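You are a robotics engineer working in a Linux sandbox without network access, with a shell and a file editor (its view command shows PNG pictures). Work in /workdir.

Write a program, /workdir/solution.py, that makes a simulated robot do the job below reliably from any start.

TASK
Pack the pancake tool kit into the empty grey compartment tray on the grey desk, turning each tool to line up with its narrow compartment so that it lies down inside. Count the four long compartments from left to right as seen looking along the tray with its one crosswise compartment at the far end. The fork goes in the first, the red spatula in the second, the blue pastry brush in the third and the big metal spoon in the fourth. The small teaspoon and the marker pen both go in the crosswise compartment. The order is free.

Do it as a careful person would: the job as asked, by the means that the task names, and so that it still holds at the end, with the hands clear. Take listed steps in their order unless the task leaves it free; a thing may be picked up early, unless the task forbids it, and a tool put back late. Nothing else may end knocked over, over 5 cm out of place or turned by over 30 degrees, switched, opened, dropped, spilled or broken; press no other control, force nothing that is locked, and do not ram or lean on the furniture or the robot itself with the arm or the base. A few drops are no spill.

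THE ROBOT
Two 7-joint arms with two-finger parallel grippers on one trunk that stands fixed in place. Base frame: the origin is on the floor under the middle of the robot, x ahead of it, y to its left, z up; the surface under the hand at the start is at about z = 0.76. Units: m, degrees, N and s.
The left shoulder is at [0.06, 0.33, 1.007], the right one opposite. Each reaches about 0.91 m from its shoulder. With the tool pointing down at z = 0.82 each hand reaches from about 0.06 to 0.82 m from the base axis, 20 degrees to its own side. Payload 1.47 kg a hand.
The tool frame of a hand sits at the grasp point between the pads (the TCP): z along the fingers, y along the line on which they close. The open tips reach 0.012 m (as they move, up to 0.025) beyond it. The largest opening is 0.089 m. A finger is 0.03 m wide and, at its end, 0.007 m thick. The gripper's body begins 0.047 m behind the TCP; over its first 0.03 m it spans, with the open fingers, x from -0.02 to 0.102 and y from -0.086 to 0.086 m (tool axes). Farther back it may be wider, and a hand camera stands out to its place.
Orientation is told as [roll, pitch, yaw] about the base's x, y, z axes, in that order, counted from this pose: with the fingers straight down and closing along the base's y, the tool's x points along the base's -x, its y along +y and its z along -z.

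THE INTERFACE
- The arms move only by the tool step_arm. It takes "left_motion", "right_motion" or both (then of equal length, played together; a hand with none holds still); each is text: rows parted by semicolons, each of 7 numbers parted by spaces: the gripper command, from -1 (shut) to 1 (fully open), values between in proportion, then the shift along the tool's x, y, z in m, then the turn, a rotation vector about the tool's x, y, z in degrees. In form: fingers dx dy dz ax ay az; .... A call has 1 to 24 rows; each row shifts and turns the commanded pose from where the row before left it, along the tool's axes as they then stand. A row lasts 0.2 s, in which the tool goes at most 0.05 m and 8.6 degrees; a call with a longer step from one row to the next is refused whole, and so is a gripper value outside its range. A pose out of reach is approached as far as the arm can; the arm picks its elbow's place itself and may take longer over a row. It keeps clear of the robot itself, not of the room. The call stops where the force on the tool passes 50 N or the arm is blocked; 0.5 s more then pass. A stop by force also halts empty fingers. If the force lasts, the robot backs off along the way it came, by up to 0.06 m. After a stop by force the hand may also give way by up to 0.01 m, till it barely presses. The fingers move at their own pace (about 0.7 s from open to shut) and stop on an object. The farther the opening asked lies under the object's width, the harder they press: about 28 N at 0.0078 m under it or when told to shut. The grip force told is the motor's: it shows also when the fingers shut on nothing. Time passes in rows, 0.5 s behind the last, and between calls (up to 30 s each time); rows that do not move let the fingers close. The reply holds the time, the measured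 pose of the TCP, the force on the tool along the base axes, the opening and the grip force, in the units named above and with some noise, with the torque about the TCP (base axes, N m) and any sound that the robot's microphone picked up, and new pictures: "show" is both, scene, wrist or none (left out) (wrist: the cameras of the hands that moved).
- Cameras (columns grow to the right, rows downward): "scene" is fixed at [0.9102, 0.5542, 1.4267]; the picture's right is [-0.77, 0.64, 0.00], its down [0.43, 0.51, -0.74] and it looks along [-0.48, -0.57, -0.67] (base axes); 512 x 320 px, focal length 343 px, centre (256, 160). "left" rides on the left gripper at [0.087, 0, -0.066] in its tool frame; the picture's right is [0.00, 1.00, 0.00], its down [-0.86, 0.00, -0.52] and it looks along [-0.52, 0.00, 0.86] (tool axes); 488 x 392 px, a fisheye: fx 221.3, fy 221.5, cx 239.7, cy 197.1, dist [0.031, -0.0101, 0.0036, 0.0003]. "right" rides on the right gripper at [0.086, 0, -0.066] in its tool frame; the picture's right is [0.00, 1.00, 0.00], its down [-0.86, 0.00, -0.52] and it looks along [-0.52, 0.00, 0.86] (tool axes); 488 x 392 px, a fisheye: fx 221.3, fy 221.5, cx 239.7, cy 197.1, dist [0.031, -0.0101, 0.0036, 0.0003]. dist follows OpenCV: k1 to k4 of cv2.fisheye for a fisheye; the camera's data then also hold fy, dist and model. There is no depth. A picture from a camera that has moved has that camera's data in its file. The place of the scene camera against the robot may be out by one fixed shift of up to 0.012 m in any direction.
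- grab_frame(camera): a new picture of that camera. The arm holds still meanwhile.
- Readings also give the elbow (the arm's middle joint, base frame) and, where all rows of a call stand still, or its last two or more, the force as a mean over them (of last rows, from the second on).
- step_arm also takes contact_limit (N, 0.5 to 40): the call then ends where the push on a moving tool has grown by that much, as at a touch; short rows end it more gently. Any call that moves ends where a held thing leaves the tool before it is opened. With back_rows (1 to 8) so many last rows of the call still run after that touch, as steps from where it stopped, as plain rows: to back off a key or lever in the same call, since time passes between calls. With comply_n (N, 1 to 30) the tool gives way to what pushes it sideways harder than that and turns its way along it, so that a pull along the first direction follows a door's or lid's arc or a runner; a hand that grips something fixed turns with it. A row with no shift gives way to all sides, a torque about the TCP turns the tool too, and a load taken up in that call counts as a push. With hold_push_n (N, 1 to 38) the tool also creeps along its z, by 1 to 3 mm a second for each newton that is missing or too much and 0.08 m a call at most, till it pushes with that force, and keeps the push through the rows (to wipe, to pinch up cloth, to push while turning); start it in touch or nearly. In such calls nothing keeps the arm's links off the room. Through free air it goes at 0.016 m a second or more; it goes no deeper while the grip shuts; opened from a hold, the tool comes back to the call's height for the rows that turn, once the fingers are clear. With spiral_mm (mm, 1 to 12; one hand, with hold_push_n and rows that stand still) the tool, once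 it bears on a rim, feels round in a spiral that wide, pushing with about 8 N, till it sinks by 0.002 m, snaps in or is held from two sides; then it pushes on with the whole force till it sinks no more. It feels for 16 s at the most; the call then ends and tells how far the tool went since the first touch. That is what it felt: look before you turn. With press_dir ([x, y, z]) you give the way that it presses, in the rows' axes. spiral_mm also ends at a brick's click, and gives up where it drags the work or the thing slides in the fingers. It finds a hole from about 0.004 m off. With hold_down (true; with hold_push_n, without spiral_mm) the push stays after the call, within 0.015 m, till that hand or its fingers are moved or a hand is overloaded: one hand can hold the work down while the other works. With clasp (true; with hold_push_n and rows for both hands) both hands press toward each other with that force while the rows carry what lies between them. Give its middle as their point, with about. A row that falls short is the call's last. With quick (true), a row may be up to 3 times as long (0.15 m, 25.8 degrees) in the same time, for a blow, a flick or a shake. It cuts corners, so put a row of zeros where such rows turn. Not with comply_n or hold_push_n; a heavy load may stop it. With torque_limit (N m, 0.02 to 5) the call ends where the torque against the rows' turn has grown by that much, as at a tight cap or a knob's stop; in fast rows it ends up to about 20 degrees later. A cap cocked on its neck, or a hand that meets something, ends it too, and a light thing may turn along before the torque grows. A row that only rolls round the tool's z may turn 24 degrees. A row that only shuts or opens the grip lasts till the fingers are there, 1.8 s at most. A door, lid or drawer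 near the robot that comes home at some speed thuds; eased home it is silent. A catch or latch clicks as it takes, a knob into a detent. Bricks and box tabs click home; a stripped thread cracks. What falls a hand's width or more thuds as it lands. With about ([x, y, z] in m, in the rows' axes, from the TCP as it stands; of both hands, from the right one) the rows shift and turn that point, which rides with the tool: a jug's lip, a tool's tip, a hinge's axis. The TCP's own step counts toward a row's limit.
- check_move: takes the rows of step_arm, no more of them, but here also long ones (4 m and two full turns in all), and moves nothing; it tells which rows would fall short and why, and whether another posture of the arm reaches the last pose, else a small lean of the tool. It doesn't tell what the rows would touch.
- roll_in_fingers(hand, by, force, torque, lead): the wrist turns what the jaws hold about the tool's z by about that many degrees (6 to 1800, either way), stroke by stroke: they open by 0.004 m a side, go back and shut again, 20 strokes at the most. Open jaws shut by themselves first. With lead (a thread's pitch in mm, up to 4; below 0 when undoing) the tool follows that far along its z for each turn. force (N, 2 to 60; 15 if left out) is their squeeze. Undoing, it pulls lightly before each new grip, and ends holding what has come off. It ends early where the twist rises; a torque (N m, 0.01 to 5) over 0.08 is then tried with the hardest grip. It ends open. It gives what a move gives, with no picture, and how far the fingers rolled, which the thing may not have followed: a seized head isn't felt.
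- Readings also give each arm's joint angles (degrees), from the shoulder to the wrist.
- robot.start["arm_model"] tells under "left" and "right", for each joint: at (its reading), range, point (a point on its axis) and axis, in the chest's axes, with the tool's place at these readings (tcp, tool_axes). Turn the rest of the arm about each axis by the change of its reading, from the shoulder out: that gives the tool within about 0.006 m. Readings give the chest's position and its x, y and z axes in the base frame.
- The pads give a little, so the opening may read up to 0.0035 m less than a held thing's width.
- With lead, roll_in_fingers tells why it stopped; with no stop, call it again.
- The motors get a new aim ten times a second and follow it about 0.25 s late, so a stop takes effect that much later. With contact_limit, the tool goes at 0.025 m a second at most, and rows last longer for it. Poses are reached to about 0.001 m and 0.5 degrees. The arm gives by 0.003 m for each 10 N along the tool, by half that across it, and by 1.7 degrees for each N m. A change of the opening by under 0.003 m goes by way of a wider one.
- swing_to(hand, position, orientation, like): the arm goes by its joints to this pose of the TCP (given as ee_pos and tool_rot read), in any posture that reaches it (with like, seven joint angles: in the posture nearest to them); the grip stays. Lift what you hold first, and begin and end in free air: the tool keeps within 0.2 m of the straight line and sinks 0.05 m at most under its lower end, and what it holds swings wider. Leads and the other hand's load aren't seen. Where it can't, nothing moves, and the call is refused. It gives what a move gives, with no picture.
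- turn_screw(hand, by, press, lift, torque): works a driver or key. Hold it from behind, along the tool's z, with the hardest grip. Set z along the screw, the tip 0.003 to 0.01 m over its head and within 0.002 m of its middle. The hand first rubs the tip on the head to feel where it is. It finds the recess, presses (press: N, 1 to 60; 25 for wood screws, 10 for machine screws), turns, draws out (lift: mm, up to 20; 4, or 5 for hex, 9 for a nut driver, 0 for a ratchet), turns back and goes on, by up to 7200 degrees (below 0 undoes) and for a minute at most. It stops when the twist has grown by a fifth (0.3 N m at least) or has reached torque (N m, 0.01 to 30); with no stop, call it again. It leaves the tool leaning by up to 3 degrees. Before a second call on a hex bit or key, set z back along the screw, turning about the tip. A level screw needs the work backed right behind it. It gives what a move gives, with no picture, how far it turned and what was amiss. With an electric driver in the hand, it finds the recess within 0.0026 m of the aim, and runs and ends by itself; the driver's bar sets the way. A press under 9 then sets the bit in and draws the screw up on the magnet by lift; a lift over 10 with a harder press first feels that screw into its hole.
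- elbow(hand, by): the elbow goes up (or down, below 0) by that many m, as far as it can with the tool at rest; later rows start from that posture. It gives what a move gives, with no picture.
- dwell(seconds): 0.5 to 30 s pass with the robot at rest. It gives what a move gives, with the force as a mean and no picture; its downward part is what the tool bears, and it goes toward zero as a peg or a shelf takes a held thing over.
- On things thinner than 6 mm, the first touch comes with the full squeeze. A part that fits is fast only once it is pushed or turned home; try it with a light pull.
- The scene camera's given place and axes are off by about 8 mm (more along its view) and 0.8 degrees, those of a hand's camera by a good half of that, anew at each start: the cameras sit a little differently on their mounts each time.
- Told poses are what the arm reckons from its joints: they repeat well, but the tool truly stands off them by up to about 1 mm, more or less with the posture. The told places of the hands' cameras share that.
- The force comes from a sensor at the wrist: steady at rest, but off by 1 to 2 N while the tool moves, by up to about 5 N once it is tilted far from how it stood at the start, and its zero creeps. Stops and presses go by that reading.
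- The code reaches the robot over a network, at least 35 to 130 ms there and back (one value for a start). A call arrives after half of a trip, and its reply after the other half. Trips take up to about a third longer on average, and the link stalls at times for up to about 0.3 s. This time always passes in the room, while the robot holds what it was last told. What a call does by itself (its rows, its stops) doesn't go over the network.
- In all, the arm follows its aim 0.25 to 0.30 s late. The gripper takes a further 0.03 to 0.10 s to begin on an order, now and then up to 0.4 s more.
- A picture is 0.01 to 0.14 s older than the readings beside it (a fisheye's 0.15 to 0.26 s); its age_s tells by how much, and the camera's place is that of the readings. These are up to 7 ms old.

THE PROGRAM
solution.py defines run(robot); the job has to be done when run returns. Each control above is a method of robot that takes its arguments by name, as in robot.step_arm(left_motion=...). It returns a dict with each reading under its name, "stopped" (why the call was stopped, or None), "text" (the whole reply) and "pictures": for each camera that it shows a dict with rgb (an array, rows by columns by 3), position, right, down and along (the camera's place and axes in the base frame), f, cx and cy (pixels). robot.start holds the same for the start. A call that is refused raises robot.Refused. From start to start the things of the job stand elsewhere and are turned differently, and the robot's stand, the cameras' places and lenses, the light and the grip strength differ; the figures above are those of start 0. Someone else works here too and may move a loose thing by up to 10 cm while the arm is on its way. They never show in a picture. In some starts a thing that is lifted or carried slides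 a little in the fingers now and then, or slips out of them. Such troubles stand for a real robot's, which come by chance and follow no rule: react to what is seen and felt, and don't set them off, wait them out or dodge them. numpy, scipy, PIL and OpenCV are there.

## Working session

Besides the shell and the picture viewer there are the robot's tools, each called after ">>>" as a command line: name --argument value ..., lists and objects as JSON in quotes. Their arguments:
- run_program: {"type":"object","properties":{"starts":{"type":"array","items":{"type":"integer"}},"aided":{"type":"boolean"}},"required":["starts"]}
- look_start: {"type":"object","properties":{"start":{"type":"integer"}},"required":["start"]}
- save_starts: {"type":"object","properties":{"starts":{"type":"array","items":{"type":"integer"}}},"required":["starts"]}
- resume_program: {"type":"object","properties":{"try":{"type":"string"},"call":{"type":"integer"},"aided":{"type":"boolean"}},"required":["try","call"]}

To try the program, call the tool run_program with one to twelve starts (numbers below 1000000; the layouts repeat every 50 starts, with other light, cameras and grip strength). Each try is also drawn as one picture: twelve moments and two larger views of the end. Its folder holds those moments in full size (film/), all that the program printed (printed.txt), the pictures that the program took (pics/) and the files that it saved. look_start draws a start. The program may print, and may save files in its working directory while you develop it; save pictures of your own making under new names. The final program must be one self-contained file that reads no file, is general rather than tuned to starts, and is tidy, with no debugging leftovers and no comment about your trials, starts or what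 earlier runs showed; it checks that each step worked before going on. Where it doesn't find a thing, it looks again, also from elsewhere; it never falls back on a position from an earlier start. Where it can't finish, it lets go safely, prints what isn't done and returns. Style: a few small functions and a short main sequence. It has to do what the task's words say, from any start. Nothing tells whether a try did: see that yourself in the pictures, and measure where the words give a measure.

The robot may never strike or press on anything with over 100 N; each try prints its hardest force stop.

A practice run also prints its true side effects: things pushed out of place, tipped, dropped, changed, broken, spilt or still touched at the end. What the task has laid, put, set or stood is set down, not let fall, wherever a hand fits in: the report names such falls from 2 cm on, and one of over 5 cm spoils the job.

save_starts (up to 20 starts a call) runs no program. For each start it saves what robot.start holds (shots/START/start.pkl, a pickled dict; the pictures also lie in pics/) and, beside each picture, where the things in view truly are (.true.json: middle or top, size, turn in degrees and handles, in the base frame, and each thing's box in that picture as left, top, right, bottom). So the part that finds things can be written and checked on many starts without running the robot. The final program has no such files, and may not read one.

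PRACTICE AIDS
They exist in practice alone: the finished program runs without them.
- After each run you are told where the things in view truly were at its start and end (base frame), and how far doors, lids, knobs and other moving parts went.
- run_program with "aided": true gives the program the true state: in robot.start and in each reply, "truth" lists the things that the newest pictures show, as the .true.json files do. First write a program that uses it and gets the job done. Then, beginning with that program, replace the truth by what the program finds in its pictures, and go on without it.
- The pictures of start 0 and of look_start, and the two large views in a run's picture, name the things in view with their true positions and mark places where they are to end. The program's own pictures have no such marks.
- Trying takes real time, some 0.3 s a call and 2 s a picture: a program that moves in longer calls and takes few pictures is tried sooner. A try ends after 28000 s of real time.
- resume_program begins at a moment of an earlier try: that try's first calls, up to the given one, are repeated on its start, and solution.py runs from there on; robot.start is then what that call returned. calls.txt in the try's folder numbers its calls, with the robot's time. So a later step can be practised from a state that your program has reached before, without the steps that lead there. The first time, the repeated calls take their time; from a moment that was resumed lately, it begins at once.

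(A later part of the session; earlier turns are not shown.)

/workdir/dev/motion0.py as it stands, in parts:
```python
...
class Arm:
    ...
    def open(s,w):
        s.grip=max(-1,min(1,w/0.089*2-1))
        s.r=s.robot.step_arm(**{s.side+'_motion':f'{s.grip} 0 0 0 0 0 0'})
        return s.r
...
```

>>> run_program --starts '[240,241,242,243,247,248,249,245,246,201,213,226]'

```text
start 240: the program ran to its end; ended at 739 s after 200 calls; force stops 0; side effects: none; picture: runs/022_start240/film.png
truly, at the start (base frame, m): fork middle [0.293, -0.058, 0.771], turned -105.0 degrees; cutlery top [0.428, -0.033, 0.764], turned 0.0 degrees; silicone spatula middle [0.484, 0.297, 0.766], turned -177.0 degrees; cutlery top [0.496, -0.033, 0.764], turned 0.0 degrees; pastry brush middle [0.536, 0.222, 0.766], turned -178.0 degrees; cutlery top [0.564, -0.033, 0.764], turned 0.0 degrees; spoon middle [0.808, -0.139, 0.769], turned -104.0 degrees; cutlery top [0.632, -0.033, 0.764], turned 0.0 degrees; teaspoon middle [0.319, -0.303, 0.767], turned 162.0 degrees; cutlery top [0.53, 0.138, 0.764], turned 0.0 degrees; marker pen middle [0.76, 0.073, 0.769], turned 144.0 degrees; cutlery tray middle [0.53, 0.0, 0.785], turned 0.0 degrees
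truly, at the end (base frame, m): fork middle [0.428, -0.028, 0.775], turned -89.0 degrees; cutlery top [0.428, -0.033, 0.764], turned 0.0 degrees; silicone spatula middle [0.493, -0.034, 0.77], turned 90.0 degrees; cutlery top [0.496, -0.033, 0.764], turned 0.0 degrees; pastry brush middle [0.562, -0.03, 0.77], turned 90.0 degrees; cutlery top [0.564, -0.033, 0.764], turned 0.0 degrees; spoon middle [0.63, -0.03, 0.773], turned -91.0 degrees; cutlery top [0.632, -0.033, 0.764], turned 0.0 degrees; teaspoon middle [0.478, 0.132, 0.771], turned 175.0 degrees; cutlery top [0.53, 0.138, 0.764], turned 0.0 degrees; marker pen middle [0.582, 0.144, 0.773], turned 175.0 degrees; water bottle middle [0.698, 0.615, 0.92], turned 20.0 degrees
big spoon: stopped in row 7 (right hand): the held thing left the tool; the commanded pose is now the measured one

start 241: the program ran to its end; ended at 673 s after 185 calls; force stops 0; side effects: none; picture: runs/022_start241/film.png
truly, at the start (base frame, m): fork middle [0.302, -0.129, 0.771], turned -120.0 degrees; cutlery top [0.428, -0.083, 0.764], turned 0.0 degrees; silicone spatula middle [0.45, 0.25, 0.766], turned 0.0 degrees; cutlery top [0.496, -0.083, 0.764], turned 0.0 degrees; pastry brush middle [0.368, 0.173, 0.766], turned 5.0 degrees; cutlery top [0.564, -0.083, 0.764], turned 0.0 degrees; spoon middle [0.824, -0.103, 0.769], turned 173.0 degrees; cutlery top [0.632, -0.083, 0.764], turned 0.0 degrees; teaspoon middle [0.437, -0.35, 0.767], turned -176.0 degrees; cutlery top [0.53, 0.088, 0.764], turned 0.0 degrees; marker pen middle [0.593, 0.188, 0.769], turned -174.0 degrees; cutlery tray middle [0.53, -0.05, 0.785], turned 0.0 degrees
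truly, at the end (base frame, m): fork middle [0.427, -0.081, 0.775], turned -90.0 degrees; cutlery top [0.428, -0.083, 0.764], turned 0.0 degrees; silicone spatula middle [0.497, -0.083, 0.77], turned -90.0 degrees; cutlery top [0.496, -0.083, 0.764], turned 0.0 degrees; pastry brush middle [0.563, -0.084, 0.77], turned -90.0 degrees; cutlery top [0.564, -0.083, 0.764], turned 0.0 degrees; spoon middle [0.632, -0.082, 0.773], turned -91.0 degrees; cutlery top [0.632, -0.083, 0.764], turned 0.0 degrees; teaspoon middle [0.477, 0.082, 0.771], turned 174.0 degrees; cutlery top [0.53, 0.088, 0.764], turned 0.0 degrees; marker pen middle [0.586, 0.091, 0.773], turned 175.0 degrees; water bottle middle [0.698, 0.565, 0.92], turned 20.0 degrees

start 242: the program ran to its end; ended at 713 s after 187 calls; force stops 0; side effects: none; picture: runs/022_start242/film.png
truly, at the start (base frame, m): fork middle [0.378, -0.164, 0.771], turned -96.0 degrees; cutlery top [0.478, -0.033, 0.764], turned 0.0 degrees; silicone spatula middle [0.5, 0.3, 0.766], turned 0.0 degrees; cutlery top [0.546, -0.033, 0.764], turned 0.0 degrees; pastry brush middle [0.345, 0.132, 0.766], turned 103.0 degrees; spoon middle [0.788, -0.204, 0.769], turned 100.0 degrees; cutlery top [0.682, -0.033, 0.764], turned 0.0 degrees; teaspoon middle [0.59, -0.273, 0.767], turned -161.0 degrees; cutlery top [0.58, 0.138, 0.764], turned 0.0 degrees; marker pen middle [0.67, 0.21, 0.769], turned 0.0 degrees; cutlery tray middle [0.58, 0.0, 0.785], turned 0.0 degrees
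truly, at the end (base frame, m): fork middle [0.479, -0.032, 0.775], turned -90.0 degrees; cutlery top [0.478, -0.033, 0.764], turned 0.0 degrees; silicone spatula middle [0.546, -0.032, 0.77], turned -90.0 degrees; cutlery top [0.546, -0.033, 0.764], turned 0.0 degrees; pastry brush middle [0.614, -0.03, 0.77], turned 89.0 degrees; cutlery top [0.614, -0.033, 0.764], turned 0.0 degrees; spoon middle [0.682, -0.036, 0.773], turned 91.0 degrees; cutlery top [0.682, -0.033, 0.764], turned 0.0 degrees; teaspoon middle [0.529, 0.132, 0.771], turned 174.0 degrees; cutlery top [0.58, 0.138, 0.764], turned 0.0 degrees; marker pen middle [0.634, 0.138, 0.773], turned -5.0 degrees

start 243: the program ran to its end; ended at 709 s after 205 calls; force stops 0; side effects: none; picture: runs/022_start243/film.png
truly, at the start (base frame, m): fork middle [0.278, -0.127, 0.771], turned 93.0 degrees; cutlery top [0.378, -0.033, 0.764], turned 0.0 degrees; silicone spatula middle [0.451, 0.318, 0.766], turned -161.0 degrees; cutlery top [0.446, -0.033, 0.764], turned 0.0 degrees; pastry brush middle [0.268, 0.166, 0.766], turned -99.0 degrees; cutlery top [0.514, -0.033, 0.764], turned 0.0 degrees; spoon middle [0.752, -0.101, 0.769], turned 94.0 degrees; cutlery top [0.582, -0.033, 0.764], turned 0.0 degrees; teaspoon middle [0.513, -0.264, 0.767], turned -71.0 degrees; cutlery top [0.48, 0.138, 0.764], turned 0.0 degrees; marker pen middle [0.681, 0.165, 0.769], turned 103.0 degrees; cutlery tray middle [0.48, 0.0, 0.785], turned 0.0 degrees
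truly, at the end (base frame, m): fork middle [0.379, -0.037, 0.775], turned 90.0 degrees; cutlery top [0.378, -0.032, 0.764], turned 0.0 degrees; silicone spatula middle [0.445, -0.03, 0.77], turned 90.0 degrees; cutlery top [0.446, -0.032, 0.764], turned 0.0 degrees; pastry brush middle [0.514, -0.032, 0.77], turned -90.0 degrees; cutlery top [0.514, -0.032, 0.764], turned 0.0 degrees; spoon middle [0.582, -0.033, 0.773], turned 91.0 degrees; cutlery top [0.582, -0.032, 0.764], turned 0.0 degrees; teaspoon middle [0.533, 0.145, 0.771], turned -5.0 degrees; cutlery top [0.48, 0.139, 0.764], turned 0.0 degrees; marker pen middle [0.431, 0.138, 0.773], turned 175.0 degrees
marker pen: the fingers met something on the way down

start 247: the program ran to its end; ended at 1929 s after 498 calls; force stops 0; side effects: teaspoon on the floor; teaspoon was dropped, not set down; picture: runs/022_start247/film.png
truly, at the start (base frame, m): fork middle [0.379, -0.193, 0.771], turned 177.0 degrees; cutlery top [0.433, 0.096, 0.764], turned -86.0 degrees; silicone spatula middle [0.485, 0.323, 0.766], turned -156.0 degrees; cutlery top [0.438, 0.029, 0.764], turned -86.0 degrees; pastry brush middle [0.436, 0.204, 0.766], turned 178.0 degrees; cutlery top [0.442, -0.039, 0.764], turned -86.0 degrees; spoon middle [0.775, -0.162, 0.769], turned -128.0 degrees; cutlery top [0.447, -0.107, 0.764], turned -86.0 degrees; teaspoon middle [0.412, -0.305, 0.767], turned 49.0 degrees; cutlery top [0.611, 0.007, 0.764], turned -86.0 degrees; marker pen middle [0.783, 0.171, 0.769], turned 12.0 degrees; cutlery tray middle [0.473, -0.003, 0.785], turned -86.0 degrees
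truly, at the end (base frame, m): fork middle [0.434, 0.097, 0.775], turned -176.0 degrees; cutlery top [0.433, 0.096, 0.764], turned -86.0 degrees; silicone spatula middle [0.437, 0.03, 0.77], turned -176.0 degrees; cutlery top [0.438, 0.029, 0.764], turned -86.0 degrees; pastry brush middle [0.442, -0.039, 0.77], turned -176.0 degrees; cutlery top [0.442, -0.039, 0.764], turned -86.0 degrees; spoon middle [0.448, -0.106, 0.773], turned -176.0 degrees; cutlery top [0.447, -0.107, 0.764], turned -86.0 degrees; teaspoon middle [0.282, -0.338, 0.007], turned -5.0 degrees; cutlery top [0.611, 0.007, 0.764], turned -86.0 degrees; marker pen middle [0.604, 0.06, 0.773], turned -91.0 degrees; water bottle middle [0.698, 0.615, 0.92], turned 20.0 degrees
teaspoon: stopped in row 8 (right hand): the held thing left the tool; the commanded pose is now the measured one
teaspoon: it was not found
teaspoon: it was not found
teaspoon: it was not found
teaspoon: it was not found
teaspoon: it was not found
Not done: the teaspoon is not packed (it was not found).

start 248: the program ran to its end; ended at 673 s after 188 calls; force stops 0; side effects: none; picture: runs/022_start248/film.png
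truly, at the start (base frame, m): fork middle [0.287, -0.035, 0.771], turned 90.0 degrees; cutlery top [0.526, 0.162, 0.764], turned -90.0 degrees; silicone spatula middle [0.45, 0.35, 0.766], turned 0.0 degrees; cutlery top [0.526, 0.094, 0.764], turned -90.0 degrees; pastry brush middle [0.4, 0.26, 0.766], turned 0.0 degrees; cutlery top [0.526, 0.026, 0.764], turned -90.0 degrees; spoon middle [0.834, -0.19, 0.769], turned -176.0 degrees; cutlery top [0.526, -0.042, 0.764], turned -90.0 degrees; teaspoon middle [0.558, -0.243, 0.767], turned -31.0 degrees; cutlery top [0.697, 0.06, 0.764], turned -90.0 degrees; marker pen middle [0.62, 0.26, 0.769], turned 0.0 degrees; cutlery tray middle [0.559, 0.06, 0.785], turned -90.0 degrees
truly, at the end (base frame, m): fork middle [0.524, 0.163, 0.775], turned 0.0 degrees; cutlery top [0.526, 0.162, 0.764], turned -90.0 degrees; silicone spatula middle [0.525, 0.095, 0.77], turned 0.0 degrees; cutlery top [0.526, 0.094, 0.764], turned -90.0 degrees; pastry brush middle [0.525, 0.026, 0.77], turned 0.0 degrees; cutlery top [0.526, 0.026, 0.764], turned -90.0 degrees; spoon middle [0.528, -0.039, 0.773], turned 180.0 degrees; cutlery top [0.526, -0.042, 0.764], turned -90.0 degrees; teaspoon middle [0.704, 0.01, 0.771], turned -94.0 degrees; cutlery top [0.697, 0.06, 0.764], turned -90.0 degrees; marker pen middle [0.694, 0.112, 0.773], turned -95.0 degrees; water bottle middle [0.698, 0.665, 0.92], turned 20.0 degrees

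start 249: the program ran to its end; ended at 680 s after 186 calls; force stops 0; side effects: none; picture: runs/022_start249/film.png
truly, at the start (base frame, m): fork middle [0.308, -0.108, 0.771], turned -112.0 degrees; cutlery top [0.428, -0.033, 0.764], turned 0.0 degrees; silicone spatula middle [0.45, 0.3, 0.766], turned 0.0 degrees; cutlery top [0.496, -0.033, 0.764], turned 0.0 degrees; pastry brush middle [0.272, 0.142, 0.766], turned 97.0 degrees; cutlery top [0.564, -0.033, 0.764], turned 0.0 degrees; spoon middle [0.766, -0.033, 0.769], turned -96.0 degrees; cutlery top [0.632, -0.033, 0.764], turned 0.0 degrees; teaspoon middle [0.36, -0.264, 0.767], turned 174.0 degrees; cutlery top [0.53, 0.138, 0.764], turned 0.0 degrees; marker pen middle [0.821, 0.211, 0.769], turned -14.0 degrees; cutlery tray middle [0.53, 0.0, 0.785], turned 0.0 degrees
truly, at the end (base frame, m): fork middle [0.428, -0.03, 0.775], turned -90.0 degrees; cutlery top [0.428, -0.031, 0.764], turned 0.0 degrees; silicone spatula middle [0.496, -0.031, 0.77], turned -90.0 degrees; cutlery top [0.496, -0.031, 0.764], turned 0.0 degrees; pastry brush middle [0.564, -0.029, 0.77], turned 90.0 degrees; cutlery top [0.564, -0.031, 0.764], turned 0.0 degrees; spoon middle [0.632, -0.029, 0.773], turned -90.0 degrees; cutlery top [0.632, -0.031, 0.764], turned 0.0 degrees; teaspoon middle [0.479, 0.134, 0.771], turned 175.0 degrees; cutlery top [0.53, 0.14, 0.764], turned 0.0 degrees; marker pen middle [0.581, 0.141, 0.773], turned -4.0 degrees; bottle cap middle [0.698, 0.615, 1.075], turned 20.0 degrees; water bottle middle [0.698, 0.615, 0.92], turned 20.0 degrees

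start 245: the program ran to its end; ended at 714 s after 185 calls; force stops 0; side effects: none; picture: runs/022_start245/film.png
truly, at the start (base frame, m): fork middle [0.35, -0.21, 0.771], turned 0.0 degrees; cutlery top [0.378, -0.033, 0.764], turned 0.0 degrees; silicone spatula middle [0.421, 0.298, 0.766], turned 9.0 degrees; cutlery top [0.446, -0.033, 0.764], turned 0.0 degrees; pastry brush middle [0.35, 0.21, 0.766], turned 0.0 degrees; cutlery top [0.514, -0.033, 0.764], turned 0.0 degrees; spoon middle [0.649, -0.279, 0.769], turned 155.0 degrees; cutlery top [0.582, -0.033, 0.764], turned 0.0 degrees; teaspoon middle [0.316, -0.263, 0.767], turned -11.0 degrees; cutlery top [0.48, 0.138, 0.764], turned 0.0 degrees; marker pen middle [0.543, 0.216, 0.769], turned -174.0 degrees; cutlery tray middle [0.48, 0.0, 0.785], turned 0.0 degrees
truly, at the end (base frame, m): fork middle [0.378, -0.032, 0.775], turned 89.0 degrees; cutlery top [0.378, -0.033, 0.764], turned 0.0 degrees; silicone spatula middle [0.446, -0.03, 0.771], turned -90.0 degrees; cutlery top [0.446, -0.033, 0.764], turned 0.0 degrees; pastry brush middle [0.513, -0.029, 0.77], turned -90.0 degrees; cutlery top [0.514, -0.033, 0.764], turned 0.0 degrees; spoon middle [0.582, -0.027, 0.773], turned -90.0 degrees; cutlery top [0.582, -0.033, 0.764], turned 0.0 degrees; teaspoon middle [0.533, 0.146, 0.771], turned -6.0 degrees; cutlery top [0.48, 0.138, 0.764], turned 0.0 degrees; marker pen middle [0.431, 0.137, 0.773], turned 175.0 degrees

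start 246: the program ran to its end; ended at 1395 s after 367 calls; force stops 0; side effects: none; picture: runs/022_start246/film.png
truly, at the start (base frame, m): fork middle [0.323, -0.097, 0.771], turned -87.0 degrees; cutlery top [0.428, -0.033, 0.764], turned 0.0 degrees; silicone spatula middle [0.483, 0.301, 0.766], turned 8.0 degrees; cutlery top [0.496, -0.033, 0.764], turned 0.0 degrees; pastry brush middle [0.4, 0.21, 0.766], turned 0.0 degrees; cutlery top [0.564, -0.033, 0.764], turned 0.0 degrees; spoon middle [0.863, -0.227, 0.769], turned 77.0 degrees; cutlery top [0.632, -0.033, 0.764], turned 0.0 degrees; teaspoon middle [0.571, -0.286, 0.767], turned -45.0 degrees; cutlery top [0.53, 0.138, 0.764], turned 0.0 degrees; marker pen middle [0.77, 0.134, 0.769], turned 61.0 degrees; cutlery tray middle [0.53, 0.0, 0.785], turned 0.0 degrees
truly, at the end (base frame, m): fork middle [0.428, -0.029, 0.775], turned -90.0 degrees; cutlery top [0.428, -0.033, 0.764], turned 0.0 degrees; silicone spatula middle [0.496, -0.033, 0.77], turned -90.0 degrees; cutlery top [0.496, -0.033, 0.764], turned 0.0 degrees; pastry brush middle [0.564, -0.033, 0.77], turned -90.0 degrees; cutlery top [0.564, -0.033, 0.764], turned 0.0 degrees; spoon middle [0.911, -0.141, 0.769], turned 74.0 degrees; cutlery top [0.632, -0.033, 0.764], turned 0.0 degrees; teaspoon middle [0.581, 0.145, 0.771], turned -5.0 degrees; cutlery top [0.53, 0.138, 0.764], turned 0.0 degrees; marker pen middle [0.476, 0.136, 0.773], turned -5.0 degrees
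big spoon: the fingers did not close on its handle
big spoon: the fingers cannot get at it
big spoon: the fingers did not close on its handle
big spoon: the fingers cannot get at it
big spoon: the fingers cannot get at it
big spoon: the fingers cannot get at it
big spoon: the fingers cannot get at it
Not done: the big spoon is not packed (the fingers cannot get at it).

start 201: the program ran to its end; ended at 715 s after 186 calls; force stops 0; side effects: none; picture: runs/022_start201/film.png
truly, at the start (base frame, m): fork middle [0.283, -0.136, 0.771], turned -77.0 degrees; cutlery top [0.428, -0.083, 0.764], turned 0.0 degrees; silicone spatula middle [0.45, 0.25, 0.766], turned 0.0 degrees; cutlery top [0.496, -0.083, 0.764], turned 0.0 degrees; pastry brush middle [0.4, 0.16, 0.766], turned 0.0 degrees; cutlery top [0.564, -0.083, 0.764], turned 0.0 degrees; spoon middle [0.827, -0.181, 0.769], turned 17.0 degrees; cutlery top [0.632, -0.083, 0.764], turned 0.0 degrees; teaspoon middle [0.419, -0.304, 0.767], turned -151.0 degrees; cutlery top [0.53, 0.088, 0.764], turned 0.0 degrees; marker pen middle [0.633, 0.214, 0.769], turned -94.0 degrees; cutlery tray middle [0.53, -0.05, 0.785], turned 0.0 degrees
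truly, at the end (base frame, m): fork middle [0.429, -0.077, 0.775], turned -89.0 degrees; cutlery top [0.428, -0.083, 0.764], turned 0.0 degrees; silicone spatula middle [0.495, -0.083, 0.77], turned -90.0 degrees; cutlery top [0.496, -0.083, 0.764], turned 0.0 degrees; pastry brush middle [0.564, -0.084, 0.77], turned -90.0 degrees; cutlery top [0.564, -0.083, 0.764], turned 0.0 degrees; spoon middle [0.631, -0.083, 0.773], turned 91.0 degrees; cutlery top [0.632, -0.083, 0.764], turned 0.0 degrees; teaspoon middle [0.483, 0.082, 0.771], turned 174.0 degrees; cutlery top [0.53, 0.088, 0.764], turned 0.0 degrees; marker pen middle [0.581, 0.088, 0.773], turned -5.0 degrees; water bottle middle [0.698, 0.565, 0.92], turned 20.0 degrees

start 213: the program ran to its end; ended at 710 s after 191 calls; force stops 0; side effects: none; picture: runs/022_start213/film.png
truly, at the start (base frame, m): fork middle [0.268, -0.086, 0.771], turned -93.0 degrees; cutlery top [0.514, -0.063, 0.764], turned 82.0 degrees; silicone spatula middle [0.454, 0.348, 0.766], turned -166.0 degrees; cutlery top [0.523, 0.004, 0.764], turned 82.0 degrees; pastry brush middle [0.35, 0.26, 0.766], turned 0.0 degrees; cutlery top [0.532, 0.071, 0.764], turned 82.0 degrees; spoon middle [0.781, -0.068, 0.769], turned 129.0 degrees; cutlery top [0.541, 0.139, 0.764], turned 82.0 degrees; teaspoon middle [0.424, -0.234, 0.767], turned 117.0 degrees; cutlery top [0.358, 0.06, 0.764], turned 82.0 degrees; marker pen middle [0.57, 0.26, 0.769], turned 0.0 degrees; monitor middle [0.837, 0.474, 0.985], turned -29.0 degrees; cutlery tray middle [0.495, 0.042, 0.785], turned 82.0 degrees; water bottle middle [0.648, 0.665, 0.92], turned 20.0 degrees
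truly, at the end (base frame, m): fork middle [0.513, -0.063, 0.775], turned -7.0 degrees; cutlery top [0.516, -0.064, 0.764], turned 83.0 degrees; silicone spatula middle [0.522, 0.003, 0.77], turned 172.0 degrees; cutlery top [0.524, 0.004, 0.764], turned 83.0 degrees; pastry brush middle [0.532, 0.07, 0.77], turned -6.0 degrees; cutlery top [0.533, 0.071, 0.764], turned 83.0 degrees; spoon middle [0.545, 0.137, 0.773], turned 172.0 degrees; cutlery top [0.542, 0.139, 0.764], turned 83.0 degrees; teaspoon middle [0.362, 0.11, 0.771], turned 77.0 degrees; cutlery top [0.359, 0.06, 0.764], turned 83.0 degrees; marker pen middle [0.355, 0.007, 0.773], turned -103.0 degrees; water bottle middle [0.648, 0.665, 0.92], turned 20.0 degrees

start 226: the program ran to its end; ended at 685 s after 184 calls; force stops 0; side effects: none; picture: runs/022_start226/film.png
truly, at the start (base frame, m): fork middle [0.246, -0.124, 0.771], turned 102.0 degrees; cutlery top [0.446, 0.066, 0.764], turned -80.0 degrees; silicone spatula middle [0.394, 0.282, 0.766], turned -4.0 degrees; cutlery top [0.457, -0.001, 0.764], turned -80.0 degrees; pastry brush middle [0.35, 0.21, 0.766], turned 0.0 degrees; cutlery top [0.468, -0.068, 0.764], turned -80.0 degrees; spoon middle [0.78, -0.114, 0.769], turned 113.0 degrees; cutlery top [0.479, -0.135, 0.764], turned -80.0 degrees; teaspoon middle [0.292, -0.297, 0.767], turned -161.0 degrees; cutlery top [0.631, -0.006, 0.764], turned -80.0 degrees; marker pen middle [0.744, 0.066, 0.769], turned 68.0 degrees; cutlery tray middle [0.495, -0.029, 0.785], turned -80.0 degrees
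truly, at the end (base frame, m): fork middle [0.449, 0.065, 0.775], turned 10.0 degrees; cutlery top [0.446, 0.066, 0.764], turned -80.0 degrees; silicone spatula middle [0.458, -0.001, 0.77], turned 10.0 degrees; cutlery top [0.457, -0.001, 0.764], turned -80.0 degrees; pastry brush middle [0.469, -0.068, 0.77], turned 10.0 degrees; cutlery top [0.468, -0.068, 0.764], turned -80.0 degrees; spoon middle [0.478, -0.133, 0.773], turned 11.0 degrees; cutlery top [0.479, -0.135, 0.764], turned -80.0 degrees; teaspoon middle [0.646, -0.056, 0.771], turned -89.0 degrees; cutlery top [0.631, -0.006, 0.764], turned -80.0 degrees; marker pen middle [0.621, 0.044, 0.773], turned -85.0 degrees; bottle cap middle [0.648, 0.615, 1.075], turned 20.0 degrees; water bottle middle [0.648, 0.615, 0.92], turned 20.0 degrees
```

View /workdir/runs/022_start247/film.png

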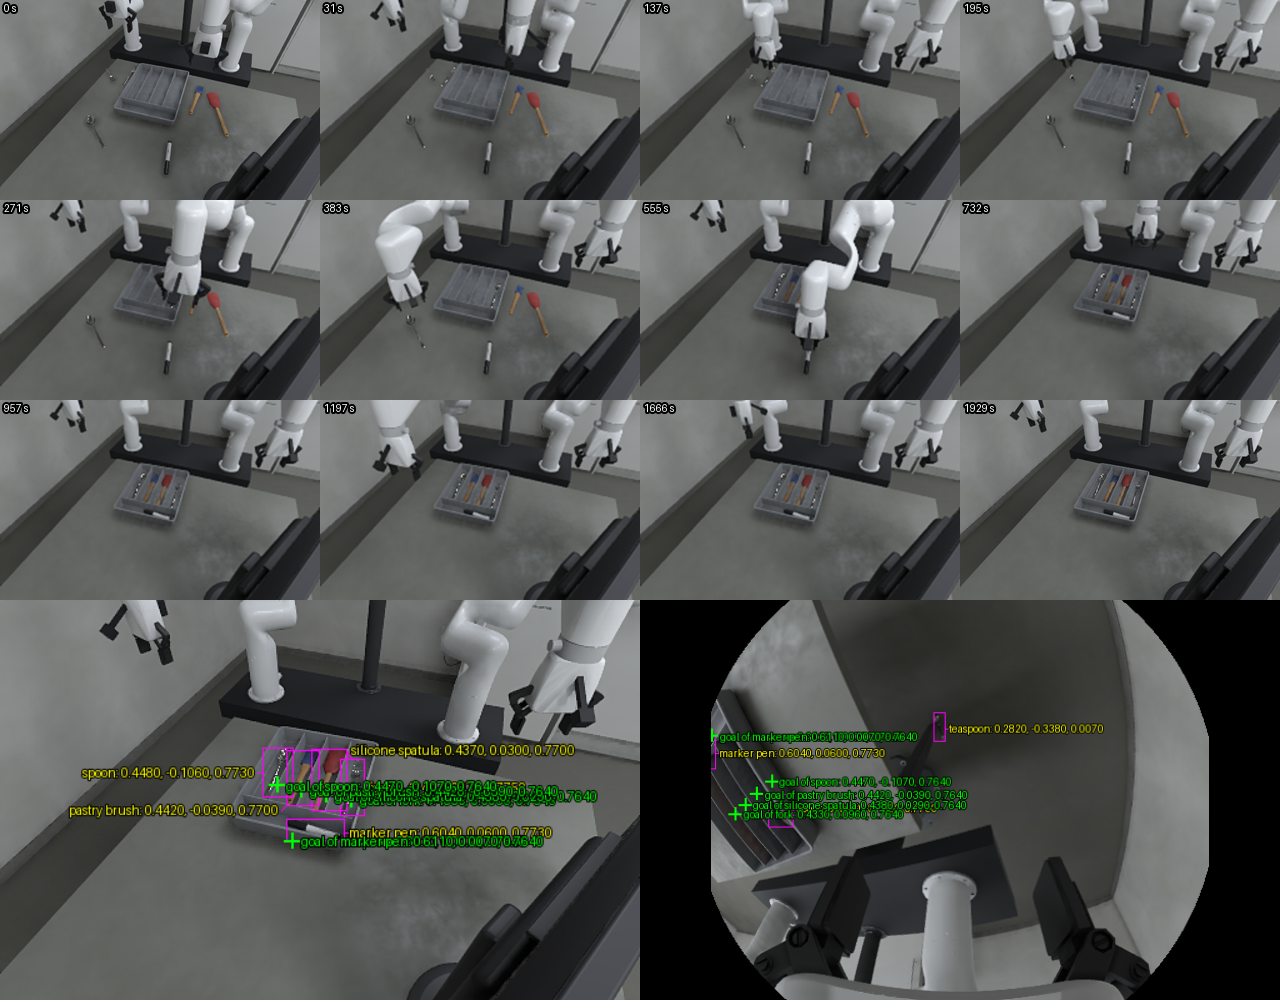

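View /workdir/runs/022_start246/film.png

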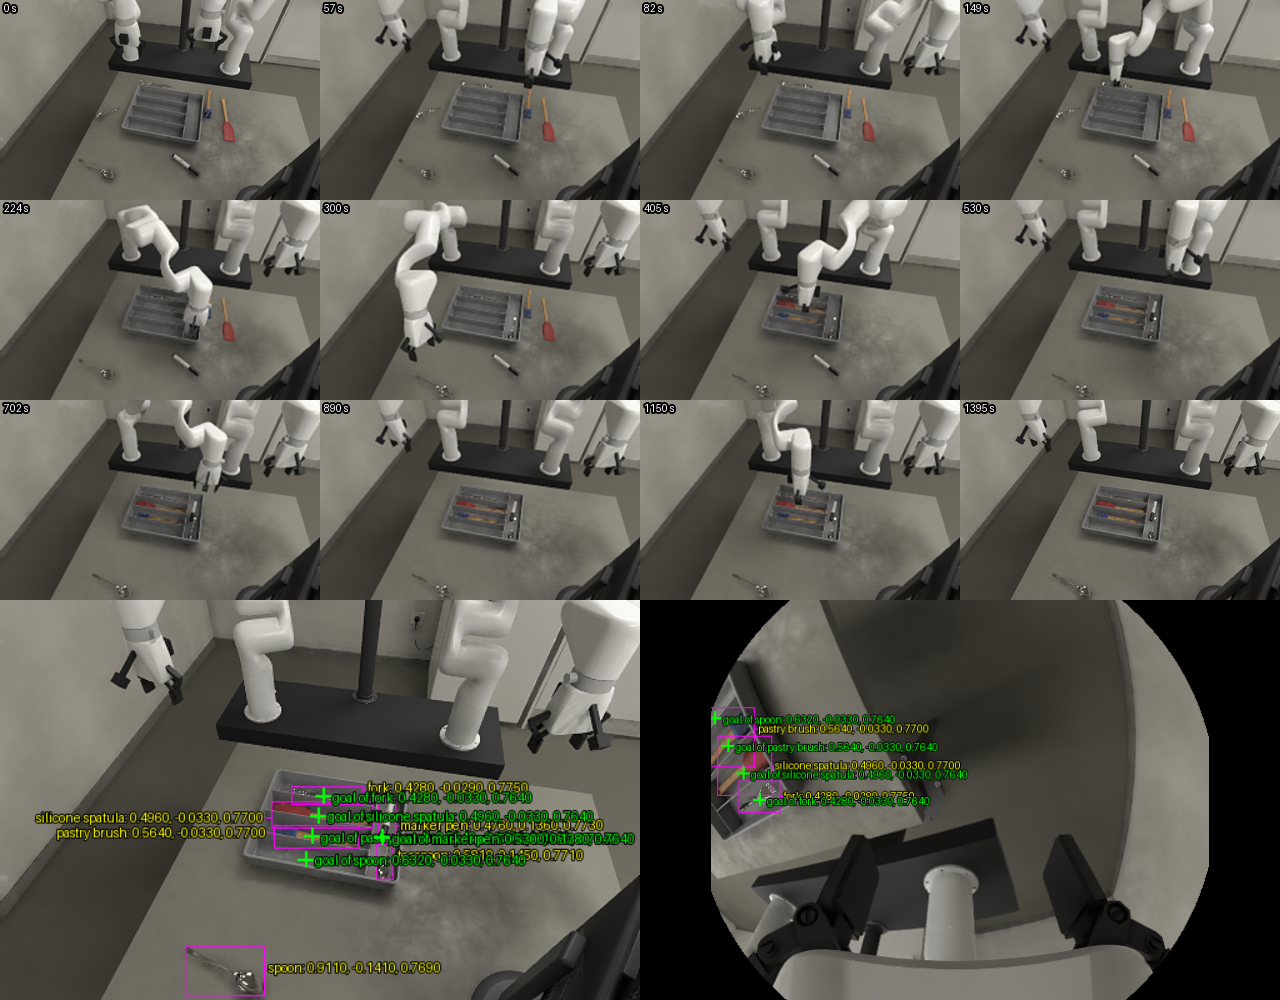

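```bash
cd /workdir && head -n 75 runs/022_start247/calls.txt | cut -c1-260 | tail -n 40; ls runs/022_start247/pics | head -80
```

```text
36 146.7 s step_arm
37 146.7 s grab_frame
38 151.9 s step_arm
39 152.9 s step_arm
40 155.0 s step_arm
41 157.4 s step_arm
42 157.4 s grab_frame
43 159.4 s step_arm
44 159.4 s grab_frame
45 180.2 s step_arm
46 180.2 s grab_frame
47 182.2 s step_arm
48 182.2 s grab_frame
49 194.6 s step_arm
50 198.2 s step_arm
51 199.4 s step_arm
52 201.1 s step_arm
53 203.1 s step_arm
54 204.4 s step_arm
55 207.1 s step_arm
56 207.1 s grab_frame
57 209.0 s step_arm
58 209.0 s grab_frame
59 218.1 s step_arm
60 218.1 s grab_frame
61 220.0 s step_arm
62 220.1 s grab_frame
63 221.9 s step_arm
64 222.0 s grab_frame
65 223.8 s step_arm
66 223.9 s grab_frame
67 227.8 s step_arm
68 227.9 s grab_frame
69 255.8 s step_arm
70 261.0 s step_arm
71 261.1 s grab_frame
72 263.8 s step_arm
73 263.8 s grab_frame
74 266.7 s step_arm
75 266.8 s grab_frame
000_left.json
000_left.png
000_right.json
000_right.png
000_scene.json
000_scene.png
010_left.json
010_left.png
012_left.json
012_left.png
015_left.json
015_left.png
017_left.json
017_left.png
020_left.json
020_left.png
025_right.json
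025_right.png
027_right.json
027_right.png
030_right.json
030_right.png
032_right.json
032_right.png
035_right.json
035_right.png
038_right.json
038_right.png
040_right.json
040_right.png
048_right.json
048_right.png
054_right.json
054_right.png
056_right.json
056_right.png
059_right.json
059_right.png
061_right.json
061_right.png
071_right.json
071_right.png
073_right.json
073_right.png
076_right.json
076_right.png
078_right.json
078_right.png
080_right.json
080_right.png
082_right.json
082_right.png
084_right.json
084_right.png
088_left.json
088_left.png
090_left.json
090_left.png
092_left.json
092_left.png
095_left.json
095_left.png
099_left.json
099_left.png
103_right.json
103_right.png
105_right.json
105_right.png
107_right.json
107_right.png
109_right.json
109_right.png
114_right.json
114_right.png
118_left.json
118_left.png
120_left.json
120_left.png
124_right.json
124_right.png
```

```bash
cd /workdir && python - <<'E'
import json,glob,numpy as np
for run,lo,hi in (('022_start247',48,80),('022_start246',60,125)):
    print(run)
    for f in sorted(glob.glob(f'runs/{run}/pics/*.json')):
        n=int(f.split('/')[-1][:3])
        if lo<=n<=hi:
            d=json.load(open(f)); print(f.split('/')[-1],np.round(d['position'],3),np.round(d['along'],2),np.round(d['right'],2),[k for k in d if k not in('position','along','right','down')][:0])
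print(d.keys())
E
sed -n 58,125p runs/022_start246/calls.txt | tr '\n' ';'; ls runs/022_start247/film runs/022_start246/film; cat dev/mock.py; cat dev/devlog.py
```

```text
022_start247
048_right.json [0.528 0.104 0.952] [-0.51 -0.04 -0.86] [ 0.07 -1.   -0.  ] []
054_right.json [0.484 0.129 0.965] [-0.52 -0.04 -0.85] [ 0.07 -1.    0.  ] []
056_right.json [0.493 0.073 0.964] [-0.52 -0.03 -0.86] [ 0.07 -1.   -0.01] []
059_right.json [ 0.41  -0.27   0.959] [-0.33 -0.39 -0.86] [ 0.76 -0.65  0.  ] []
061_right.json [ 0.452 -0.302  0.965] [-0.34 -0.39 -0.86] [ 0.76 -0.65 -0.  ] []
071_right.json [ 0.468 -0.141  0.966] [-0.24 -0.46 -0.86] [ 0.89 -0.46 -0.  ] []
073_right.json [ 0.514 -0.165  0.96 ] [-0.24 -0.46 -0.86] [ 0.89 -0.46 -0.  ] []
076_right.json [0.431 0.098 1.065] [-0.52 -0.04 -0.85] [ 0.07 -1.    0.  ] []
078_right.json [0.437 0.03  1.065] [-0.52 -0.04 -0.85] [ 0.07 -1.    0.  ] []
080_right.json [ 0.441 -0.038  1.066] [-0.52 -0.03 -0.86] [ 0.06 -1.   -0.  ] []
022_start246
061_left.json [ 0.45  -0.09   0.962] [ 0.    0.52 -0.85] [-1.  0.  0.] []
063_left.json [ 0.403 -0.088  0.956] [ 0.    0.52 -0.85] [-1.  0.  0.] []
067_right.json [ 0.613 -0.292  0.958] [-0.34  0.39 -0.86] [-0.75 -0.66 -0.  ] []
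069_right.json [ 0.574 -0.328  0.961] [-0.34  0.39 -0.86] [-0.75 -0.66 -0.  ] []
076_right.json [0.667 0.139 0.95 ] [-0.51  0.04 -0.86] [-0.08 -1.    0.  ] []
083_left.json [0.615 0.171 0.956] [-0.52  0.04 -0.86] [-0.08 -1.    0.  ] []
086_left.json [0.606 0.117 0.962] [-0.51  0.05 -0.86] [-0.08 -1.   -0.01] []
090_right.json [ 0.84  -0.172  0.967] [ 0.27 -0.43 -0.86] [ 0.89 -0.23  0.39] []
092_right.json [ 0.835 -0.192  0.959] [ 0.27 -0.44 -0.86] [ 0.89 -0.23  0.39] []
100_right.json [ 0.841 -0.167  0.959] [ 0.26 -0.42 -0.87] [ 0.89 -0.23  0.38] []
102_right.json [ 0.837 -0.193  0.963] [ 0.27 -0.44 -0.86] [ 0.89 -0.23  0.39] []
105_right.json [ 0.828 -0.105  0.978] [ 0.24 -0.39 -0.89] [ 0.89 -0.27  0.36] []
107_right.json [ 0.838 -0.127  0.978] [ 0.24 -0.39 -0.89] [ 0.89 -0.28  0.36] []
110_left.json [0.574 0.339 0.961] [-0.51 -0.07 -0.86] [ 0.12 -0.99  0.  ] []
113_left.json [0.578 0.288 0.959] [-0.51 -0.06 -0.86] [ 0.12 -0.99 -0.  ] []
120_left.json [ 0.496 -0.119  0.964] [ 0.    0.52 -0.86] [-1.   -0.   -0.01] []
125_left.json [ 0.527 -0.126  0.964] [-0.    0.52 -0.86] [-1.   -0.01  0.  ] []
dict_keys(['position', 'right', 'down', 'along', 'f', 'cx', 'cy', 'fy', 'dist', 'model', 'age_s'])
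58 212.9 s step_arm;59 214.6 s step_arm;60 218.5 s step_arm;61 218.6 s grab_frame;62 223.7 s step_arm;63 224.8 s step_arm;64 227.1 s step_arm;65 232.0 s step_arm;66 235.3 s step_arm;67 235.5 s grab_frame;68 237.5 s step_arm;69 237.6 s grab_frame;70 258.1 s step_arm;71 263.5 s step_arm;72 263.6 s grab_frame;73 265.5 s step_arm;74 265.6 s grab_frame;75 279.0 s step_arm;76 282.5 s step_arm;77 283.6 s step_arm;78 284.9 s step_arm;79 287.2 s step_arm;80 289.5 s step_arm;81 289.6 s grab_frame;82 291.5 s step_arm;83 291.6 s grab_frame;84 300.4 s step_arm;85 300.5 s grab_frame;86 302.4 s step_arm;87 302.6 s grab_frame;88 312.9 s step_arm;89 315.6 s step_arm;90 315.7 s grab_frame;91 317.8 s step_arm;92 317.9 s grab_frame;93 329.7 s step_arm;94 333.2 s step_arm;95 334.5 s step_arm;96 336.2 s step_arm;97 340.7 s step_arm;98 340.8 s grab_frame;99 346.4 s step_arm;100 347.5 s step_arm;101 349.8 s step_arm;102 351.9 s step_arm;103 352.0 s grab_frame;104 354.0 s step_arm;105 354.1 s grab_frame;106 370.0 s step_arm;107 370.1 s grab_frame;108 372.1 s step_arm;109 372.3 s grab_frame;110 384.8 s step_arm;111 388.5 s step_arm;112 389.8 s step_arm;113 391.5 s step_arm;114 395.8 s step_arm;115 396.0 s grab_frame;116 402.0 s step_arm;117 403.1 s step_arm;118 405.4 s step_arm;119 407.5 s step_arm;120 407.6 s grab_frame;121 409.8 s step_arm;122 409.9 s grab_frame;123 425.5 s step_arm;124 425.6 s grab_frame;125 427.8 s step_arm;runs/022_start246/film:
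00_0s.png
01_57s.png
02_82s.png
03_149s.png
04_224s.png
05_300s.png
06_405s.png
07_530s.png
08_702s.png
09_890s.png
10_1150s.png
11_1395s.png

runs/022_start247/film:
00_0s.png
01_31s.png
02_137s.png
03_195s.png
04_271s.png
05_383s.png
06_555s.png
07_732s.png
08_957s.png
09_1197s.png
10_1666s.png
11_1929s.png
from off import *
for p in ('p3_motion','p4_plan','p5_job'): exec(compile(open(f'/workdir/dev/{p}.py').read(),p,'exec'))
K2={'red spatula':'spatula','pastry brush':'brush','fork':'fork','big spoon':'spoon','teaspoon':'teaspoon','marker pen':'pen'}
class Mock:
    class Refused(Exception): pass
    def __init__(s,n,seed):
        s.start=start(n); s.r={**s.start,'stopped':None}; T=truth(n); s.tray=tpose(T['tray']); s.P={t:tpose(T[K2[t.name]]) for t in TOOLS}; s.held=None; s.rnd=np.random.default_rng(seed); s.calls=0; s.worst=0
    def step_arm(s,left_motion=None,right_motion=None,**k):
        side='left' if left_motion else 'right'; a=Arm(s,side); a.reply=r=dict(s.r); p=a.pose; r['stopped']=None; s.calls+=1
        for row in (left_motion or right_motion).split(';'):
            v=np.array(row.split(),float); assert abs(v[0])<=1 and np.linalg.norm(v[1:4])<=.05 and np.linalg.norm(v[4:])<=8.6,v
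            c=np.eye(4); c[:3,3]=v[1:4]; c[:3,:3]=Rotation.from_rotvec(v[4:],degrees=True).as_matrix(); p=p@c; w=(v[0]+1)/2*OPEN; s.worst=max(s.worst,a.stretch(p))
            if s.held:
                t,ih,wd=s.held; s.P[t]=p@ih
                slip=s.rnd.random()<.004
                if s.rnd.random()<.002 and p[2,3]>.86:
                    m=s.tray@frame((.02,.03,0),6)@np.linalg.inv(s.tray); s.P={u:m@q if u is not t and zone(within(s.tray,q[:3,3])) else q for u,q in s.P.items()}; s.tray=m@s.tray
                if w>wd or slip: q=s.P[t]; s.P[t]=frame((*q[:2,3],DESK+FLOOR*bool(zone(within(s.tray,q[:3,3])))),bearing(q[:3,0])); s.held=None
                if slip: r['stopped']='held thing left'; break
            else:
                for t,q in s.P.items():
                    l=within(q,apply(p,(0,0,TIP))); wd=2*t.half(l[0])
                    if abs(l[0])<t.end and np.hypot(*l[1:])<.014 and w<wd<r[side+'_width']: s.held=t,np.linalg.inv(p)@q,wd
        r[side+'_width']=s.held[2] if s.held else w; r[side+'_ee_pos']=p[:3,3]; r[side+'_tool_rot']=Rotation.from_matrix((p@DOWN)[:3,:3]).as_euler('xyz',degrees=True)
        r[side+'_joint angles']=[0,0,0,90,0,70,a.twist(p)]; s.r=r; return r
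    def swing_to(s,**k): return s.r
if __name__=='__main__':
  for n in map(int,sys.argv[1:]):
    M=Mock(n,n); Arm.snap=lambda s:None; find_tray=lambda v:M.tray; tray_stays=lambda v,t:apart(t,M.tray)<.004
    find_tools=lambda v,t,k:{u:Sighting(q,.5) for u,q in M.P.items() if M.rnd.random()<.9}
    run(M); print(n,M.calls,[is_packed(t,q,M.tray) for t,q in M.P.items()].count(True),round(M.worst,4))


# ======================================================================= dev: logging wrapper (truth for diagnostics only)
import pickle, time, traceback
KEY={'red spatula':'silicone spatula','pastry brush':'pastry brush','fork':'fork','big spoon':'spoon','teaspoon':'teaspoon','marker pen':'marker pen'}
DROP=0.0
def tpose(t): return frame((*t['centre'][:2],t['foot_top_z'][0]),t['yaw'])
def fmt(v): return ' '.join(f'{x:.0f}' for x in v)
class Log:
    def __init__(s,robot):
        s.r=robot; s.start=robot.start; s.Refused=robot.Refused; s.T={}; s.D=[]; s.tag=''; s.last=robot.start; s.held=None; s.f=open('dev.txt','w'); s.note(robot.start); s.n=0; s.job=None
    def say(s,*a): print(f"{s.last['time_s']:6.1f}",*a,file=s.f,flush=True)
    def note(s,r):
        for t in r.get('truth') or []:
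            o=s.T.get(t['name'])
            if t['name']=='cutlery' or 'centre' not in t: continue
            if o and t['name']!=s.held and (np.linalg.norm(np.subtract(o['centre'],t['centre']))>.0025 or abs((o.get('yaw',0)-t.get('yaw',0)+180)%360-180)>2): s.say('   MOVED',s.tag,t['name'],o['centre'],o.get('yaw'),'->',t['centre'],t.get('yaw'))
            s.T[t['name']]=t
    def got(s,r):
        s.last=r; s.note(r)
        if r['stopped']: s.say('   STOP',s.tag,r['stopped'][:90])
        ex=[l for l in r['text'].split('\n') if not l.startswith(('time_s','left_','right_','chest','stopped')) and 'joints allow' not in l]
        if ex: s.say('   TEXT',str(ex)[:200])
        return r
    def step_arm(s,**k):
        r=s.got(s.r.step_arm(**k)); a=s.job and s.job.arm
        if a and a.load: s.say('      hold z',round(r[a.side+'_ee_pos'][2],3),'w',r[a.side+'_width'],'g',r[a.side+'_grip_force'],'F',r[a.side+'_wrist_force'])
        return r
    def swing_to(s,**k):
        j=s.last[k['hand']+'_joint angles']; t=s.last['time_s']; r=s.got(s.r.swing_to(**k)); s.say('   swing',k['hand'],fmt(j),'->',fmt(r[k['hand']+'_joint angles']),round(r['time_s']-t,1)); return r
    def grab_frame(s,camera):
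        r=s.r.grab_frame(camera=camera); s.note(r)
        s.D.append((camera,{k:v for k,v in s.last.items() if k not in('pictures','truth')},r['pictures'][camera],s.tag,dict(s.T),s.job.tray,s.n,dict((t.name,p.pose) for t,p in s.job.places.items()))); return r
    def err(s,name,p):
        t=s.T.get(name)
        if t is None or p is None: return 'None' if p is None else fmt(p[:3,3]*1000)+f' yaw {bearing(p[:3,0]):.0f} slope {np.degrees(np.arcsin(p[2,0])):.0f}'
        e=within(tpose(t),p[:3,3])*1000; y=(bearing(p[:3,0])-t['yaw']+180)%360-180
        return f"err {fmt(e)} yaw {y:.1f}"+(f" slope {np.degrees(np.arcsin(p[2,0])):.0f} tilt {t['tilt']} z {t['foot_top_z']}" if abs(p[2,0])>.01 or t['tilt']>3 else '')+(' BAD' if abs(e[0])>12 or abs(e[1])>5 or abs(y)>8 else '')
_run=run
def run(robot):
    robot.start.setdefault('arm_model',{'left': {'point': [[0.06, 0.33, 0.0]]}, 'right': {'point': [[0.06, -0.33, 0.0]]}})
    if robot.start['time_s']>1: TOOLS.insert(0,TOOLS.pop(4))
    L=Log(robot); t0=time.time(); rnd=np.random.default_rng()
    def wrap(name,before=None,after=None):
        f=getattr(Job,name)
        def g(self,*a):
            L.job=self; old=L.tag,L.n
            if before: before(self,*a)
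            try: r=f(self,*a)
            except Exception as e:
                if not getattr(e,'said',0): L.say(' SETBACK',name,repr(e)[:160]); e.said=1
                raise
            finally: L.tag=old[0]
            if after: after(self,r,*a)
            return r
        setattr(Job,name,g)
    def tag(t): L.tag=t; L.n+=1
    def all_places(j): return ' | '.join(f'{t.name[:3]} {L.err(KEY[t.name],j.places[t].pose if t in j.places else None)}' for t in TOOLS)
    wrap('survey',lambda j,a:tag('survey'),lambda j,r,a:L.say('survey',a.side,'tray',L.err('cutlery tray',j.tray),'|',all_places(j)))
    wrap('sweep',lambda j:tag('sweep'),lambda j,r:L.say('sweep',all_places(j)))
    def insp(j,r,t):
        sure=r is not None; r=j.places[t].pose if t in j.places else None
        G=sorted(find_tools.last,key=lambda g:-g[0]); L.held=None
        L.say('inspect' if sure else 'UNSURE',f'#{len(L.D)-2}',t.name,j.arm.side[0],L.err(KEY[t.name],r),[round(float(g[0]),2) for g in G if g[1] is r],[(g[2].name[:3],round(float(g[0]),2)) for g in G if g[2] is not t and r is not None and g[2].metal==t.metal and np.linalg.norm((g[1]-r)[:3,3])<.04 or r is None and g[2] is t][:1],'PACKED' if r is not None and is_packed(t,r,j.tray) else '')
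    wrap('inspect',lambda j,t:tag('close '+KEY[t.name]),insp)
    wrap('plan',None,lambda j,p,t,pose:L.say('plan',t.name,p and f"{p.pick.arm.side} cost {p.cost:.0f} x {p.pick.grip.x} depth {p.pick.grip.depth*1000:.1f} open {p.pick.opening*1000:.0f} pick {fmt(coordinates(p.pick.hand)[3:])} place {fmt(coordinates(p.place)[3:])} {'' if p.action=='lift' else p.action.upper()+' '+fmt((p.place-p.pick.hand)[:2,3]*1000)}"))
    def held(j,r,t,p): L.held=KEY[t.name]; L.say('  grasped w',j.arm.read('width'))
    wrap('grasp',lambda j,t,p:tag('grasp '+KEY[t.name]),held)
    def carry(j,t,p):
        tag('hover '+KEY[t.name])
        if rnd.random()<DROP:
            a=j.arm; a.move(a.above(a.pose)); c0,c1=coordinates(a.pose),coordinates(a.above(p.place)); c1[3]=c0[3]+(c1[3]-c0[3]+180)%360-180; u=rnd.uniform(.1,1); c=c0+u*(c1-c0); ih=p.pick.in_hand
            a.move(hand_pose(c[:3],*c[3:])); a.set_opening(.03); a.set_opening(0); raise Setback(f'DEV DROP {u:.2f}')
    wrap('carry',carry,lambda j,r,t,p:L.say('  laid short',fmt((j.arm.pose-p.place)[:3,3]*1000),'walls',*fit_tray.last))
    try: _run(L)
    except Exception: L.say(traceback.format_exc()); print(traceback.format_exc()[-100:])
    finally:
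        pickle.dump(L.D,open('log.pkl','wb'))
        if L.T:
            tr=tpose(L.T['cutlery tray']); o=[]
            for t in TOOLS:
                q=L.T[KEY[t.name]]; e=within(compartment(t.slot,tr),q['centre'])
                if not(abs(e[1])<.034 and abs(e[0])<.14 and q['foot_top_z'][1]<DESK+.045): o.append(t.name)
            print('RESULT','OK' if not o else f'FAIL {o}'); L.say('RESULT','OK' if not o else f'FAIL {o}')
        L.say('pictures',len(L.D),'real',round(time.time()-t0),'cpu',round(time.process_time()))
```

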